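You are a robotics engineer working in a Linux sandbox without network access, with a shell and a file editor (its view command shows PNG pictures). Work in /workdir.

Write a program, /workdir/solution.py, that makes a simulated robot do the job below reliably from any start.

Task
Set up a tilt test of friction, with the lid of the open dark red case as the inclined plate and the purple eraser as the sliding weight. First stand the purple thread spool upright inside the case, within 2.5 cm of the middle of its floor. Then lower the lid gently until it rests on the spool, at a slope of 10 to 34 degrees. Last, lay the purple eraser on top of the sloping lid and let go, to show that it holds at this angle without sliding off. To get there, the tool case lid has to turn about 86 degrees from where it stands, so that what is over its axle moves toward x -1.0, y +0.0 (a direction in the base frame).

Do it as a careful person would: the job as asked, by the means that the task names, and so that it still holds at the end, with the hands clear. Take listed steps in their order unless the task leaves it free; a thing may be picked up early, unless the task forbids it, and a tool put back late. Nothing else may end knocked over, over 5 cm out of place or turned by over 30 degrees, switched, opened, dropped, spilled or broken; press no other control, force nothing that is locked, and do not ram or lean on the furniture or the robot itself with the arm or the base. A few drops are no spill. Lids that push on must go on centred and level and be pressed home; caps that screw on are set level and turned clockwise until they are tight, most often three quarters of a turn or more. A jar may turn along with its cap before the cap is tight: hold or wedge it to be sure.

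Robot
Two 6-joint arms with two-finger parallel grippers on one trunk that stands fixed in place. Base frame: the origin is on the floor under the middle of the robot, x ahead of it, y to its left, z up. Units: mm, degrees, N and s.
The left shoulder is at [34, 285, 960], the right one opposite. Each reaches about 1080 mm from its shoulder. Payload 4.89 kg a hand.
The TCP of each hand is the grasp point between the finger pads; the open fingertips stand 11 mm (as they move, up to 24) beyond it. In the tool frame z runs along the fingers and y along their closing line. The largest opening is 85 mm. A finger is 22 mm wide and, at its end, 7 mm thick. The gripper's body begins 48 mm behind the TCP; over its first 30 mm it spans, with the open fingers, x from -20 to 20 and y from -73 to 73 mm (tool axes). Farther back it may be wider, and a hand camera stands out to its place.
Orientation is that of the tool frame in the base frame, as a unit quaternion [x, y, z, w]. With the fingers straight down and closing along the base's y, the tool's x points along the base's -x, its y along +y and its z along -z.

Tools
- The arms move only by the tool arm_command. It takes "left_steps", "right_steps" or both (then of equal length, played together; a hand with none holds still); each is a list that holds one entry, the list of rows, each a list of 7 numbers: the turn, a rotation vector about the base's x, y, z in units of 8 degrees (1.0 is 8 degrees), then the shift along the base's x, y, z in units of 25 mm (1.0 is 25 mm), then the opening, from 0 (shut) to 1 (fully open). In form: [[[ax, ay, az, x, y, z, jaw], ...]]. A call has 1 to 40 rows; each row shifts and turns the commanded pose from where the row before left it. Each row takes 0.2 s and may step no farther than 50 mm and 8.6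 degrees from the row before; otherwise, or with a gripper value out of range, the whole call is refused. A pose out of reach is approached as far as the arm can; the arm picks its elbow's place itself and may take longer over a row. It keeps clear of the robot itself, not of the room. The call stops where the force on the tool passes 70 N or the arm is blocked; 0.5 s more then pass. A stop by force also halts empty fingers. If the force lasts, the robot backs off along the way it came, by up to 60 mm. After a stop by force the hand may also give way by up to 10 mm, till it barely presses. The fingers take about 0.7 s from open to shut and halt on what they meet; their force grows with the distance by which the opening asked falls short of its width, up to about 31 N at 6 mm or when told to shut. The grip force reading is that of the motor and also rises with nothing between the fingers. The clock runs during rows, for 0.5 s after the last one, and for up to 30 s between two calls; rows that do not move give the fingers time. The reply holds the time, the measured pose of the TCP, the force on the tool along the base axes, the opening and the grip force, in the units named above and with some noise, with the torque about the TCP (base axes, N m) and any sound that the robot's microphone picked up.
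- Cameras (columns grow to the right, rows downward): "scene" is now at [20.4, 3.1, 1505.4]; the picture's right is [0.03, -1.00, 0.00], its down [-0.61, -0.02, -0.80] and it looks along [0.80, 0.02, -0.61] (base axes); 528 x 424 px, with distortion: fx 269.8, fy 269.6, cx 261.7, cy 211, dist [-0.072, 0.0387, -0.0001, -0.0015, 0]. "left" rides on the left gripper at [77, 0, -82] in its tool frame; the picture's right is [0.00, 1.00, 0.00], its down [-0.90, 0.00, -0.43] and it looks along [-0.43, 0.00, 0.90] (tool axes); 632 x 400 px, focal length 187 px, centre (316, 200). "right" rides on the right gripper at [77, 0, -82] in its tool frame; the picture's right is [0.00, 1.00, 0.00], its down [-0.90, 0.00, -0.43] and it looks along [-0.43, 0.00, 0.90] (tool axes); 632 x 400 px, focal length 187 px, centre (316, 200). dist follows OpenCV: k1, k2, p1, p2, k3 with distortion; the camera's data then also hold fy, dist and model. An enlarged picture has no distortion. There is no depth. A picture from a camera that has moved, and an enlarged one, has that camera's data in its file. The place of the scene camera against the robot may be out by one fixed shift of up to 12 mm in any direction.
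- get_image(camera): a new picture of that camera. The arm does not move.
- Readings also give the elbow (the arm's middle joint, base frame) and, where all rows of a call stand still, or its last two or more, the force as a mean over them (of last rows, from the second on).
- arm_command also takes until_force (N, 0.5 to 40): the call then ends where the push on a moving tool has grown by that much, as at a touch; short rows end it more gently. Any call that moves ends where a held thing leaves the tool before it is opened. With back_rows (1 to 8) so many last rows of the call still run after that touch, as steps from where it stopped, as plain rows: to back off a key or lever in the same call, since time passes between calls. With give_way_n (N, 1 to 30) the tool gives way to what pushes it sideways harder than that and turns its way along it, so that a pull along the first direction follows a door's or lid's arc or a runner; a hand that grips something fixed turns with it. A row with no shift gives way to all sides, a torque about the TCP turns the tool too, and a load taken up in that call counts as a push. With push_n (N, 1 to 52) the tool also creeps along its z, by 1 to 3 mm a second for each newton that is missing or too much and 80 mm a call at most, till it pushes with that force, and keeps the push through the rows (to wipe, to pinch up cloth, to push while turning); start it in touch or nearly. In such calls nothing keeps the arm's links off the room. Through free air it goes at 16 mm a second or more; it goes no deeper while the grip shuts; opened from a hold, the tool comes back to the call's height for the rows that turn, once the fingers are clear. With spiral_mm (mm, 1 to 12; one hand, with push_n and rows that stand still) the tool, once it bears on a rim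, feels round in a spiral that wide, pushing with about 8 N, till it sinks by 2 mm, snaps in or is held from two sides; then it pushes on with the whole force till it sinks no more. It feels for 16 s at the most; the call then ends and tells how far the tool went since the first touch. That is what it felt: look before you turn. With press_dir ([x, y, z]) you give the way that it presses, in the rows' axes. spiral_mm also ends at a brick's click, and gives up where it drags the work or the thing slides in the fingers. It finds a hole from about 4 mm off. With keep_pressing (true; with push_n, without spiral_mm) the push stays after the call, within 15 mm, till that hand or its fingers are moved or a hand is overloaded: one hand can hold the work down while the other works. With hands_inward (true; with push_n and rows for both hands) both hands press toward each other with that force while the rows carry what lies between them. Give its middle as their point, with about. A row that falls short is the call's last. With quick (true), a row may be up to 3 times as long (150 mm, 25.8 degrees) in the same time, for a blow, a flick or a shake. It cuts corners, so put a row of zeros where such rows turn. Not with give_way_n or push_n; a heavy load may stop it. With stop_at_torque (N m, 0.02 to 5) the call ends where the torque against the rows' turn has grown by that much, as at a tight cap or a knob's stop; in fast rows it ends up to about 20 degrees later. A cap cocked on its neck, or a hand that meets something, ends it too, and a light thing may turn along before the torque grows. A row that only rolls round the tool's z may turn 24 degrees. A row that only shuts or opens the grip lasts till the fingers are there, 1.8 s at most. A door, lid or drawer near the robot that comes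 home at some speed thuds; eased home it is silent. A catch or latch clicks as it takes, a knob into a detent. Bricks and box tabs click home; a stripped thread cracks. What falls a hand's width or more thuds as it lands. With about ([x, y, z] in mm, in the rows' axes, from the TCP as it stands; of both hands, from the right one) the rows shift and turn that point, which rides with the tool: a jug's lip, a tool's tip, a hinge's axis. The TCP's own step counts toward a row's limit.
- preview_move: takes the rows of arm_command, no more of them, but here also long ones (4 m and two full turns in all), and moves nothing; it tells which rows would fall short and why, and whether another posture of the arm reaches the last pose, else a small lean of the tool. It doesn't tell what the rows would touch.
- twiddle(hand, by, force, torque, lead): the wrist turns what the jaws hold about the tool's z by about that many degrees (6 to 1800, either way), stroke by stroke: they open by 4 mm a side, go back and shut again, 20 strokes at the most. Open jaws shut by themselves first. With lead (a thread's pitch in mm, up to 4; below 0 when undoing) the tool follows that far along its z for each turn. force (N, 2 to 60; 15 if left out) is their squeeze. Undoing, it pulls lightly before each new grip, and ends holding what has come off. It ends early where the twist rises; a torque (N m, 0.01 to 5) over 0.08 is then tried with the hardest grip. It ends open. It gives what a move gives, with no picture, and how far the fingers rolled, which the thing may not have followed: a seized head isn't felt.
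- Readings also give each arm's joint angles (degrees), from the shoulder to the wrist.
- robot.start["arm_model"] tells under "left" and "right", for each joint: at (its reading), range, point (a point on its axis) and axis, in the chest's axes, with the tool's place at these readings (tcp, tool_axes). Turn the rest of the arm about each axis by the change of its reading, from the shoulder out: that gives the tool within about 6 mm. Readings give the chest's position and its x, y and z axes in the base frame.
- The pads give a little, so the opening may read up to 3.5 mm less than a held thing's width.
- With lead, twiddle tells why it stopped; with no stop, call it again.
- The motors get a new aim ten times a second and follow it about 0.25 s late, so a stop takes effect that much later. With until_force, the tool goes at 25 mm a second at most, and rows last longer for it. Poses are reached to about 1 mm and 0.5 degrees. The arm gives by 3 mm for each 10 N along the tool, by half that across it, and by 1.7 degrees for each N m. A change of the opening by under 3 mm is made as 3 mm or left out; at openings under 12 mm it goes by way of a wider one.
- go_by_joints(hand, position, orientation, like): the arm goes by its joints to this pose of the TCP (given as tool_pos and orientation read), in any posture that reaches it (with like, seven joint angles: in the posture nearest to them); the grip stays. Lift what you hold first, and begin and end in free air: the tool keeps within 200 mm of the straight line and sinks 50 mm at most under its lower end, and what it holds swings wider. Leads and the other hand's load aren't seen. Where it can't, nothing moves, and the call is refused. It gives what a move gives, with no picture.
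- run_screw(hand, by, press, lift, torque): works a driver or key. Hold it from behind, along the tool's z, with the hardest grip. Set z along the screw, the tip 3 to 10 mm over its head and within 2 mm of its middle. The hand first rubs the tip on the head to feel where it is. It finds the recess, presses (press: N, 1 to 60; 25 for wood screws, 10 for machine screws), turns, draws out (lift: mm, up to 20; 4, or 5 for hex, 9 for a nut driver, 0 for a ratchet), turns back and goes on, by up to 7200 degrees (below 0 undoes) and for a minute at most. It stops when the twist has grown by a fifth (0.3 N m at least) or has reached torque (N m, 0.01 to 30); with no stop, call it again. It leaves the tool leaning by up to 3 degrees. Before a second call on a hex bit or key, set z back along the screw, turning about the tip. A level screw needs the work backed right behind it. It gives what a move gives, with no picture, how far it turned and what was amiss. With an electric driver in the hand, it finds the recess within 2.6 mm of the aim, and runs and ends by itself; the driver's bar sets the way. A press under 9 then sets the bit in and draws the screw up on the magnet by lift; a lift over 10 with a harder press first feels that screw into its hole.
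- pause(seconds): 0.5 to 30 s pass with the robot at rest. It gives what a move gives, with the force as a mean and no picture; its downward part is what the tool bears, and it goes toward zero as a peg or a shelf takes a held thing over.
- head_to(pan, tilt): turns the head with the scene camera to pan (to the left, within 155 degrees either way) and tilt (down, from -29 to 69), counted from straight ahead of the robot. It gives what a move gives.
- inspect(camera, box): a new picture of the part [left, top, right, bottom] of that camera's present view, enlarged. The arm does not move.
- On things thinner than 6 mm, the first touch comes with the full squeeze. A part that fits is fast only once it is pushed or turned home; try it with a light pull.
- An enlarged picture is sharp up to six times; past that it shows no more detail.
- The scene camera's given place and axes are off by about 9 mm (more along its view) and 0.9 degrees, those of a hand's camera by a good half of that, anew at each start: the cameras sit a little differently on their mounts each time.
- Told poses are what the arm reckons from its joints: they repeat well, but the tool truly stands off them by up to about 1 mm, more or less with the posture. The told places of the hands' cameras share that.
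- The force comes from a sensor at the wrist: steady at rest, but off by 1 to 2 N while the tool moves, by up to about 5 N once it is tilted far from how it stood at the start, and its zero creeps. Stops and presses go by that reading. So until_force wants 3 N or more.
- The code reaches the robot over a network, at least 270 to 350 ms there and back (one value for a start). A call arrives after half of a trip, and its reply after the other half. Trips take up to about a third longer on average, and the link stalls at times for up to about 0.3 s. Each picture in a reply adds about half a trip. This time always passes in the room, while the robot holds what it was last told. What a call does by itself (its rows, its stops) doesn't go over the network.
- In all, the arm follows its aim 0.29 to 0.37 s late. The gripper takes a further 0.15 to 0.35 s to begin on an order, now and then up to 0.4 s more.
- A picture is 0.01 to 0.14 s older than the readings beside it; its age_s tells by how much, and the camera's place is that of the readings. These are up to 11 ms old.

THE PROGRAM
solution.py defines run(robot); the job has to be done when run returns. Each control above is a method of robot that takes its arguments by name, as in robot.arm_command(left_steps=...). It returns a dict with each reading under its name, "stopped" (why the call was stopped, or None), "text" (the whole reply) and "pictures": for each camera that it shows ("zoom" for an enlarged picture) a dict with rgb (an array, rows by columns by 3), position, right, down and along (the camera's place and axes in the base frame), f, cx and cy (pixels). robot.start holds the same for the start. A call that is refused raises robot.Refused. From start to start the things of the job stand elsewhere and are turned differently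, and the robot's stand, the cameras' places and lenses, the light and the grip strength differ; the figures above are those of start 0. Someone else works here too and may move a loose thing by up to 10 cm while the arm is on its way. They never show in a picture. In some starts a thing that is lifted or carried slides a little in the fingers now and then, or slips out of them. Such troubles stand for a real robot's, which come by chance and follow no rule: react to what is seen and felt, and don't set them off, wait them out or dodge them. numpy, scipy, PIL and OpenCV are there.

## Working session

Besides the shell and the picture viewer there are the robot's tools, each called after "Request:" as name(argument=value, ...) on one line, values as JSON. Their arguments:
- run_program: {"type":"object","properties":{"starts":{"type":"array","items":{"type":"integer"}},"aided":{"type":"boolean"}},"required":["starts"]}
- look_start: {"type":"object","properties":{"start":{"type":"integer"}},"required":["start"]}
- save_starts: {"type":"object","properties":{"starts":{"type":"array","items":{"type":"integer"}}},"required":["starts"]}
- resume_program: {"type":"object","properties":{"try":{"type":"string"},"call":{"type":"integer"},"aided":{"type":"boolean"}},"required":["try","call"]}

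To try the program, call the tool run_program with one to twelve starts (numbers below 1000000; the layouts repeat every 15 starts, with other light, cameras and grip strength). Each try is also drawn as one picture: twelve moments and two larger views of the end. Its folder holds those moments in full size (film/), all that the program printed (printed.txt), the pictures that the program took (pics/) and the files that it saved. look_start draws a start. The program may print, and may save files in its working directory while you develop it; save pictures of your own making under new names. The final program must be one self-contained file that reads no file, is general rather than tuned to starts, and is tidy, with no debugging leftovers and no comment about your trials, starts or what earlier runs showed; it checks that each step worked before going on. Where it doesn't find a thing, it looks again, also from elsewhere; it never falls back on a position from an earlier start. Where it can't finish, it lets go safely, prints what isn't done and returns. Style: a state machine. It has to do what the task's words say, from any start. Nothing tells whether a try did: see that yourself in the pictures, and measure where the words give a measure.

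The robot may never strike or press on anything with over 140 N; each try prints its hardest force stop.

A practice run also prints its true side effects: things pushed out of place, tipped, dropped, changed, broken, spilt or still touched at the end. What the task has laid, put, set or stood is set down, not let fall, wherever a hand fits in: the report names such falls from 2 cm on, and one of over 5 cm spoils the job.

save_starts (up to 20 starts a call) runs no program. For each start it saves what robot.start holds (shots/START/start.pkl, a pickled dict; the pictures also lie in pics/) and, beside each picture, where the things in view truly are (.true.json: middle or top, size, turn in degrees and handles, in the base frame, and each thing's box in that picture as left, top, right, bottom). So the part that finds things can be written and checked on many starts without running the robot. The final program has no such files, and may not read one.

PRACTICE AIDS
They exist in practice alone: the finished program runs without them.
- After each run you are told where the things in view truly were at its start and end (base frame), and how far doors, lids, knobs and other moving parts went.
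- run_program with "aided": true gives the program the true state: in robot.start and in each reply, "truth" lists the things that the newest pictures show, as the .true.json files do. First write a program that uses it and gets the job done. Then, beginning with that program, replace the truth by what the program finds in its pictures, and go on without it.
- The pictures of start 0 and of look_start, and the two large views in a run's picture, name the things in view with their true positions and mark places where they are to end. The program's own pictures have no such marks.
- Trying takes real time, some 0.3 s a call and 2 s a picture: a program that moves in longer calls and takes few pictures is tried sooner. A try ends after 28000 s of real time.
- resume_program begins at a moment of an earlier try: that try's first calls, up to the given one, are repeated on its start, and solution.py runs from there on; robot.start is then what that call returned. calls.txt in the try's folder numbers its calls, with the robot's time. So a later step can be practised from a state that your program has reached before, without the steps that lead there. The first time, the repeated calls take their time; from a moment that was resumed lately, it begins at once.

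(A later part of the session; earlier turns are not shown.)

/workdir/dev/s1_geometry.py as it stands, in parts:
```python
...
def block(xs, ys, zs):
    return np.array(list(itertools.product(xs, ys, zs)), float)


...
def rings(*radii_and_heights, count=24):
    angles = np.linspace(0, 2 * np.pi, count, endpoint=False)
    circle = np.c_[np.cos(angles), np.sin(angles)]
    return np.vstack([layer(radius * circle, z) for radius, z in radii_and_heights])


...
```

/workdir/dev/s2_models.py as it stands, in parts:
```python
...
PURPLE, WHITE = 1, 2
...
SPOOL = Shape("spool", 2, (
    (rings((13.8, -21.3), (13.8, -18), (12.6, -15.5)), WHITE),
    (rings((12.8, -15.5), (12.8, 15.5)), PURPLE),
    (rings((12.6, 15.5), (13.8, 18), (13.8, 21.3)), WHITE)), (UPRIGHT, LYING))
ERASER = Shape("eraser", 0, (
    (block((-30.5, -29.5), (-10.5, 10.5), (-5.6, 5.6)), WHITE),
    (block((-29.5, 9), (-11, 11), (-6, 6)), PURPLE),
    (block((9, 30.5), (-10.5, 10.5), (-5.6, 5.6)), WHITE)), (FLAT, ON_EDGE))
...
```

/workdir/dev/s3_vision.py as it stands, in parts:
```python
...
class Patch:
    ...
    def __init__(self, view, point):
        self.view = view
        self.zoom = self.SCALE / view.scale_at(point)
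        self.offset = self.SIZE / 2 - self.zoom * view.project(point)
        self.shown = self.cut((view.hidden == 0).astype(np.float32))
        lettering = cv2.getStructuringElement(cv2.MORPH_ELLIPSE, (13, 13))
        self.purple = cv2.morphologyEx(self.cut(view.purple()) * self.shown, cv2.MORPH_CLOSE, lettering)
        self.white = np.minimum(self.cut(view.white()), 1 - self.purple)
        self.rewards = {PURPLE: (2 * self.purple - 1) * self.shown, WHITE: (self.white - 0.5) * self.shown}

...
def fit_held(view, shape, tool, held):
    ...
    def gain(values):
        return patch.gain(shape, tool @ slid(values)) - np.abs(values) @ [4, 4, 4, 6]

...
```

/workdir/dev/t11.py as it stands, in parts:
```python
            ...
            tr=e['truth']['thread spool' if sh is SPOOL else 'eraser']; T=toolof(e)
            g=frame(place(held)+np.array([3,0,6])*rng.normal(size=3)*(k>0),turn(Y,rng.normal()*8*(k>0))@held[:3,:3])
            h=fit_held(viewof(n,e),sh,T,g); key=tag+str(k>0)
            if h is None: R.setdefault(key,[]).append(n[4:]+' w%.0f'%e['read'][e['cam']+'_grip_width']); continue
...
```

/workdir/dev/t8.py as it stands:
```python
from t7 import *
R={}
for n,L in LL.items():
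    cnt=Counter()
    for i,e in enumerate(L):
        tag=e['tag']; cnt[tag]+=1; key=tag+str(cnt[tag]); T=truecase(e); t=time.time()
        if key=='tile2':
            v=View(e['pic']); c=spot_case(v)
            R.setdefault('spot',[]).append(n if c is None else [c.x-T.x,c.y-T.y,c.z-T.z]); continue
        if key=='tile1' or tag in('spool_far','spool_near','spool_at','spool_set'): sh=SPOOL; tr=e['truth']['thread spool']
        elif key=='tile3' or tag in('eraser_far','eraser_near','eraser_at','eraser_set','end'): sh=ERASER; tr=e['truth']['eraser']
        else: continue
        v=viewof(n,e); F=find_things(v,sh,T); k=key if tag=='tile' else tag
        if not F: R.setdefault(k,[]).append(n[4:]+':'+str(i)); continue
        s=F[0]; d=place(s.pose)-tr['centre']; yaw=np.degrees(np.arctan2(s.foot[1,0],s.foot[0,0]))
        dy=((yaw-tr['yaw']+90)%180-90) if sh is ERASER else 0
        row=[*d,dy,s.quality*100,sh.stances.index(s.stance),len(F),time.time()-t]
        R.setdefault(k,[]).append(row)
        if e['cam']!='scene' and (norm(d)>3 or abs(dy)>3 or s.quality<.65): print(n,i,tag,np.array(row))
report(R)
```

View /tmp/a.png

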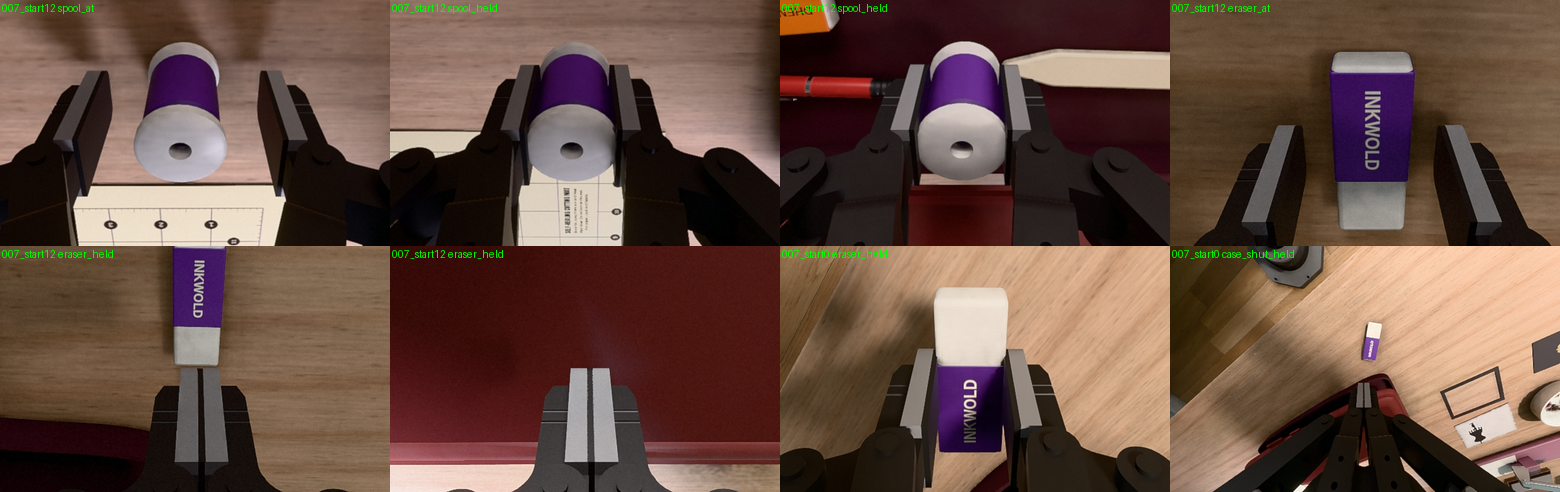

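```bash
cd /workdir/dev && sed -i 's/(self.white - 0.5) \* self.shown/(self.white - 0.8) * self.shown/' s3_vision.py && sed -i '/^for s in range(20)/,$d; s/h=fit_held(viewof(n,e),sh,T,g)/v=View(e["pic"],*CAL[n,e["cam"]]); h=fit_held(v,sh,T,g)/' t11.py && python t11.py; python t8.py | cut -c1-200; grep -n "eraser\|left" ../runs/007_start10/out.txt | cut -c1-120 | tail -18
```

```text
007_start0 11 spool_heldFalse [-2.9  0.1  3.2  0.3 92.7] 0
007_start0 11 spool_heldTrue [-3.2  0.   3.6  0.7 92.2] 0
007_start0 12 spool_heldTrue [-3.5  0.1  2.9  0.1 92.2] 0
007_start0 12 spool_heldTrue [-4.2  0.3  3.8  0.4 91.8] 0
007_start0 27 eraser_heldTrue [-4.1 -0.9  4.7  0.7 93.4] 0
007_start1 27 eraser_heldTrue [-1.9  0.6  4.2 -0.8 94.2] 1
007_start1 28 eraser_heldTrue [-5.7  0.9  6.9 -2.7 96.5] 12
007_start10 11 spool_heldTrue [-3.5 -0.9  2.2  0.1 90.9] 0
007_start11 11 spool_heldFalse [-3.3 -0.4  5.1  0.4 90.3] 0
007_start11 11 spool_heldTrue [-3.  -0.3  4.7  0.5 90.3] 0
007_start11 11 spool_heldTrue [-3.1 -0.3  4.9  0.6 90.2] 0
007_start11 28 eraser_heldTrue [-2.3  0.7  4.3  1.6 95.4] 11
007_start12 27 eraser_heldFalse [-1.3  0.3  7.5  1.7 91.6] 0
007_start12 27 eraser_heldTrue [ 0.8  0.4 -3.7 29.5 90.3] 0
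007_start14 13 spool_heldFalse [-3.5  0.2  3.3  0.3 89.8] 0
007_start14 13 spool_heldTrue [-4.9  0.1  5.1  0.8 89.7] 0
007_start14 13 spool_heldTrue [-3.6  0.3  3.4  0.3 89.9] 0
007_start14 14 spool_heldFalse [-2.8  0.2  3.3  0.3 91.3] 0
007_start14 14 spool_heldTrue [-3.1 -0.   3.4  0.2 91.3] 0
007_start14 29 eraser_heldFalse [-3.6 -1.1  3.   0.5 78.4] 0
007_start14 29 eraser_heldTrue [-9.8 -1.3  9.7  3.7 78.1] 0
007_start14 30 eraser_heldFalse [-3.2  0.4  2.9  0.5 95.5] 12
007_start14 30 eraser_heldTrue [-4.9  0.3  4.9 -0.9 95.7] 12
007_start3 11 spool_heldFalse [-3.3 -0.2  3.6  1.  87.8] 0
007_start3 11 spool_heldTrue [-4.2 -0.2  4.7  1.7 88.1] 0
007_start3 11 spool_heldTrue [-9.3  0.2 12.5  6.3 86.6] 0
007_start3 12 spool_heldTrue [-3.3  0.3  3.7  0.6 91.6] 0
007_start3 27 eraser_heldTrue [-2.  -0.1  3.8  1.6 91.9] 0
007_start3 28 eraser_heldTrue [-1.8 -0.7  4.9 -0.6 94.5] 11
007_start5 11 spool_heldFalse [-3.   0.2  3.  -0.  93.4] 1
007_start5 11 spool_heldTrue [-3.2  0.1  3.2 -0.3 93.4] 1
007_start5 11 spool_heldTrue [-3.   0.1  2.9 -0.2 93.4] 1
007_start5 12 spool_heldTrue [-2.   0.1  3.5  0.2 92.4] 0
007_start5 31 eraser_heldTrue [-2.3 -1.7  4.3  2.6 80.4] 0
007_start9 27 eraser_heldTrue [ 3.5 -0.6 -4.3  4.9 87.8] 0
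spool_heldFalse 20 []
    mean [-1.9 -0.1  2.2  0.6 90.8] min [-3.5 -1.  -0.2 -0.  87.8] max [ 0.2  0.4  5.1  2.2 93.6]
spool_heldTrue 40 []
    mean [-2.5 -0.2  2.8  1.  91. ] min [-9.3 -0.9 -2.6 -0.3 86.6] max [ 1.   0.4 12.5  6.3 93.5]
eraser_heldFalse 18 ['start0 w0', 'start12 w0']
    mean [-0.8 -0.1  1.9  0.8 92.5] min [-3.6 -1.9  0.  -2.  78.4] max [ 1.3  1.1  7.5  2.  96.8]
eraser_heldTrue 35 ['start0 w0', 'start0 w0', 'start12 w0', 'start12 w0', 'start12 w0']
    mean [-1.2 -0.1  2.1  2.  92.5] min [-9.8 -1.7 -4.3 -2.7 76. ] max [ 3.5  1.2  9.7 29.5 97.9]
007_start11 8 spool_far [-0.6 -0.9  0.5  0.  60.3  0.   1.   0.1]
007_start14 9 spool_near [ 12.5 -23.3   0.5   0.   59.2   0.    1.    0.1]
007_start14 10 spool_far [-0.5 -0.1  0.5  0.  52.1  0.   1.   0.1]
007_start5 25 eraser_near [ 2.3 10.7  0.  -0.6 72.4  0.   1.   0.1]
tile1 10 []
    mean [ 8.3 -3.4  0.5  0.  86.1  0.   1.   0.2] min [-13.4 -30.4   0.5   0.   78.6   0.    1.    0.1] max [24.9 12.9  0.5  0.  89.8  0.   1.   0.4]
spot 10 []
    mean [-72.    3.2  59.2] min [-104.1  -21.1   44.7] max [-41.1  20.6  88.1]
tile3 10 []
    mean [ 5.4  2.8  1.   0.1 90.2  0.2  1.   0.3] min [-17.3 -21.3   0.   -1.4  84.6   0.    1.    0.1] max [24.6 34.7  5.   1.3 93.1  1.   1.   0.6]
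spool_far 10 ['start14:8']
    mean [-0.3 -0.1  0.5  0.  69.9  0.   1.   0.2] min [-1.5 -0.9  0.5  0.  52.1  0.   1.   0.1] max [ 1.7  0.7  0.5  0.  76.1  0.   1.   0.4]
spool_near 11 []
    mean [ 1.  -2.2  0.5  0.  78.4  0.   1.   0.1] min [ -0.7 -23.3   0.5   0.   59.2   0.    1.    0.1] max [12.5  0.3  0.5  0.  84.   0.   1.   0.1]
spool_at 10 []
    mean [ 0.4 -0.1  0.5  0.  85.4  0.   1.   0.1] min [-0.2 -0.5  0.5  0.  78.6  0.   1.   0.1] max [ 1.2  0.3  0.5  0.  89.1  0.   1.   0.1]
spool_set 10 []
    mean [-0.4 -0.1  0.5  0.  83.5  0.   1.   0.1] min [-0.8 -0.9  0.5  0.  79.4  0.   1.   0.1] max [ 0.5  0.8  0.5  0.  86.8  0.   1.   0.1]
eraser_far 12 []
    mean [-0.2  0.   0.  -0.1 93.1  0.   1.   0.1] min [-1.5 -1.9  0.  -0.9 87.7  0.   1.   0.1] max [ 1.4  0.9  0.   1.  94.8  0.   1.   0.1]
eraser_near 12 []
    mean [-0.2  0.8  0.  -0.  92.   0.   1.   0.1] min [-2.5 -1.1  0.  -0.8 72.4  0.   1.   0.1] max [ 2.3 10.7  0.   0.4 95.6  0.   1.   0.1]
eraser_at 10 []
    mean [-0.2 -0.3  0.  -0.  91.1  0.   1.   0.1] min [-2.1 -1.6  0.  -0.5 82.3  0.   1.   0.1] max [ 1.4  0.6  0.   0.5 93.6  0.   1.   0.1]
eraser_set 8 []
    mean [-0.   0.2  0.1  0.1 94.2  0.   1.   0.1] min [-1.8 -0.8 -0.4 -0.3 92.4  0.   1.   0.1] max [ 1.2  1.6  0.5  0.5 95.8  0.   1.   0.1]
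end 8 []
    mean [ 8.   1.2 -1.6  0.5 83.9  0.   1.   0.2] min [-22.1 -25.6  -8.6  -1.9  80.5   0.    1.    0.1] max [40.2 16.7  4.6  1.8 88.   0.   1.   0.3]
34:left t 79.7 pos [768.0, 0.1, 960.3] F [-0.2, 0.4, 0.1] T [-0.06, -0.02, 0.0] w 85.1 0.0 stop None
35:left t 82.3 pos [680.9, 161.9, 919.1] F [-0.1, -0.2, -0.4] T [0.06, -0.01, 0.01] w 85.1 0.0 stop None
36:left t 85.8 pos [681.1, 161.8, 820.1] F [0.3, 0.3, 0.2] T [-0.04, 0.06, 0.01] w 41.3 0.1 stop None
37:    eraser [681.0, 162.0, 766.0] -127.0 0 None None
38:left t 89.6 pos [680.3, 160.9, 786.9] F [0.0, 0.5, -0.1] T [-0.06, 0.01, 0.03] w 41.3 0.0 stop None
39:    eraser [681.0, 162.0, 766.0] -127.0 0 None None
40:left t 91.9 pos [680.4, 161.0, 787.2] F [0.0, 0.5, 0.3] T [-0.07, 0.01, 0.03] w 22.1 41.8 stop None
41:left t 94.2 pos [681.3, 161.6, 880.1] F [0.1, -0.3, -0.7] T [0.04, 0.03, 0.0] w 22.1 41.8 stop None
42:    eraser [682.0, 162.0, 859.0] -127.0 0 None None
43:left t 97.9 pos [827.2, 15.7, 879.8] F [0.5, 0.1, 0.3] T [0.0, 0.04, 0.02] w 22.1 42.2 stop None
44:    eraser [824.0, 16.0, 855.0] -175.0 11 None None
45:left t 100.3 pos [827.0, 13.9, 876.2] F [0.7, 0.3, 0.7] T [-0.01, 0.05, 0.03] w 22.1 42.1 stop None
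46:left t 106.2 pos [827.3, 5.2, 845.5] F [0.8, 0.3, 1.7] T [0.05, 0.1, 0.0] w 22.1 41.8 stop stopped in row 25 (left ha
48:left t 107.8 pos [827.4, 5.1, 845.6] F [0.9, -0.2, 0.6] T [0.07, 0.09, 0.01] w 42.9 0.0 stop None
49:left t 108.9 pos [827.3, 5.8, 851.8] F [0.5, 0.2, 0.6] T [0.01, 0.02, 0.01] w 42.9 0.0 stop None
50:    eraser [824.0, 5.0, 821.0] -179.0 12 None None
52:left t 113.8 pos [520.5, 330.3, 1121.1] F [0.2, 0.3, -0.2] T [-0.02, 0.05, 0.0] w 85.1 0.0 stop None
53:    eraser [824.0, 5.0, 821.0] -179.0 12 None None
```

```bash
cd /workdir/dev && python - <<'E'
s=open('s2_models.py').read()
s=s.replace("(rings((13.8, -21.3), (13.8, -18), (12.6, -15.5)), WHITE)","(rings((13.6, -21.3), (13.6, -18), (12.3, -15.3)), WHITE)").replace("rings((12.8, -15.5), (12.8, 15.5))","rings((12.4, -15.3), (12.4, 15.3))").replace("rings((12.6, 15.5), (13.8, 18), (13.8, 21.3))","rings((12.3, 15.3), (13.6, 18), (13.6, 21.3))")
s=s.replace("(block((-29.5, 9), (-11, 11), (-6, 6)), PURPLE)","(block((-29.5, 9), (-10.8, 10.8), (-5.8, 5.8)), PURPLE)").replace("(-10.5, 10.5), (-5.6, 5.6)","(-10.3, 10.3), (-5.4, 5.4)")
open('s2_models.py','w').write(s)
s=open('s3_vision.py').read()
s=s.replace("[4, 4, 4, 6]","[20, 4, 3, 6]")
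open('s3_vision.py','w').write(s)
E
sed -i 's/np.array(\[3,0,6\])/np.array([1,0,6])/' t11.py; python t11.py; python t8.py | cut -c1-200 | grep -A1 "^spool\|^eraser"
```

```text
007_start14 29 eraser_heldTrue [-4.1 -1.   3.3  0.4 78.5] 0
007_start14 30 eraser_heldTrue [-3.   0.3  2.7 -0.1 95. ] 12
007_start3 11 spool_heldTrue [-3.3 -0.1  4.3  2.2 87.3] 0
007_start5 31 eraser_heldTrue [-2.  -1.5  3.8  2.1 80.3] 0
spool_heldFalse 20 []
    mean [-0.8 -0.1  1.1  0.6 90.5] min [-2.3 -0.9 -0.7 -0.4 87.1] max [ 0.3  0.4  3.1  1.8 93.1]
spool_heldTrue 40 []
    mean [-1.  -0.2  1.3  0.7 90.2] min [-3.3 -0.9 -3.2 -0.4 87.3] max [ 1.9  0.4  4.3  2.6 93.6]
eraser_heldFalse 18 ['start0 w0', 'start12 w0']
    mean [-0.1 -0.1  0.7  1.2 92.5] min [-1.9 -1.8 -0.9 -1.4 77.2] max [ 1.9  1.2  2.   3.5 97.5]
eraser_heldTrue 35 ['start0 w0', 'start0 w0', 'start12 w0', 'start12 w0', 'start12 w0']
    mean [-0.2 -0.1  0.7  1.6 92.5] min [-4.1 -1.6 -1.9 -0.5 78.5] max [ 3.1  1.1  3.8  4.4 96.9]
spool_far 11 []
    mean [-0.5 -0.1  0.5  0.  71.5  0.   1.   0.1] min [-1.6 -0.8  0.5  0.  46.7  0.   1.   0.1] max [ 1.   0.7  0.5  0.  80.7  0.   1.   0.3]
spool_near 11 []
    mean [ 0.9 -2.2  0.5  0.  82.8  0.   1.   0.1] min [ -0.9 -23.4   0.5   0.   62.3   0.    1.    0.1] max [12.4  0.2  0.5  0.  88.8  0.   1.   0.1]
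spool_at 10 []
    mean [ 0.2 -0.1  0.5  0.  89.7  0.   1.   0.1] min [-0.3 -0.6  0.5  0.  82.4  0.   1.   0.1] max [ 1.   0.2  0.5  0.  93.   0.   1.   0.1]
spool_set 10 []
    mean [-0.5 -0.1  0.5  0.  86.1  0.   1.   0.1] min [-1.1 -0.9  0.5  0.  81.3  0.   1.   0.1] max [ 0.5  0.8  0.5  0.  88.4  0.   1.   0.1]
eraser_far 12 []
    mean [-0.2  0.1  0.  -0.2 93.7  0.   1.   0.1] min [-1.3 -1.5  0.  -1.1 90.   0.   1.   0.1] max [ 1.4  1.   0.   0.8 95.1  0.   1.   0.1]
eraser_near 12 []
    mean [-0.1  0.7  0.   0.1 92.1  0.   1.   0.1] min [-2.5 -1.2  0.  -0.6 72.3  0.   1.   0.1] max [ 2.6 10.9  0.   0.7 95.6  0.   1.   0.1]
eraser_at 10 []
    mean [-0.2 -0.3  0.   0.  91.9  0.   1.   0.1] min [-2.  -1.6  0.  -0.7 83.8  0.   1.   0.1] max [ 1.6  0.7  0.   0.5 94.3  0.   1.   0.1]
eraser_set 8 []
    mean [ 0.   0.3  0.1  0.1 93.1  0.   1.   0.1] min [-1.6 -0.7 -0.4 -0.4 91.8  0.   1.   0.1] max [ 1.   1.7  0.5  0.8 95.3  0.   1.   0.1]
```

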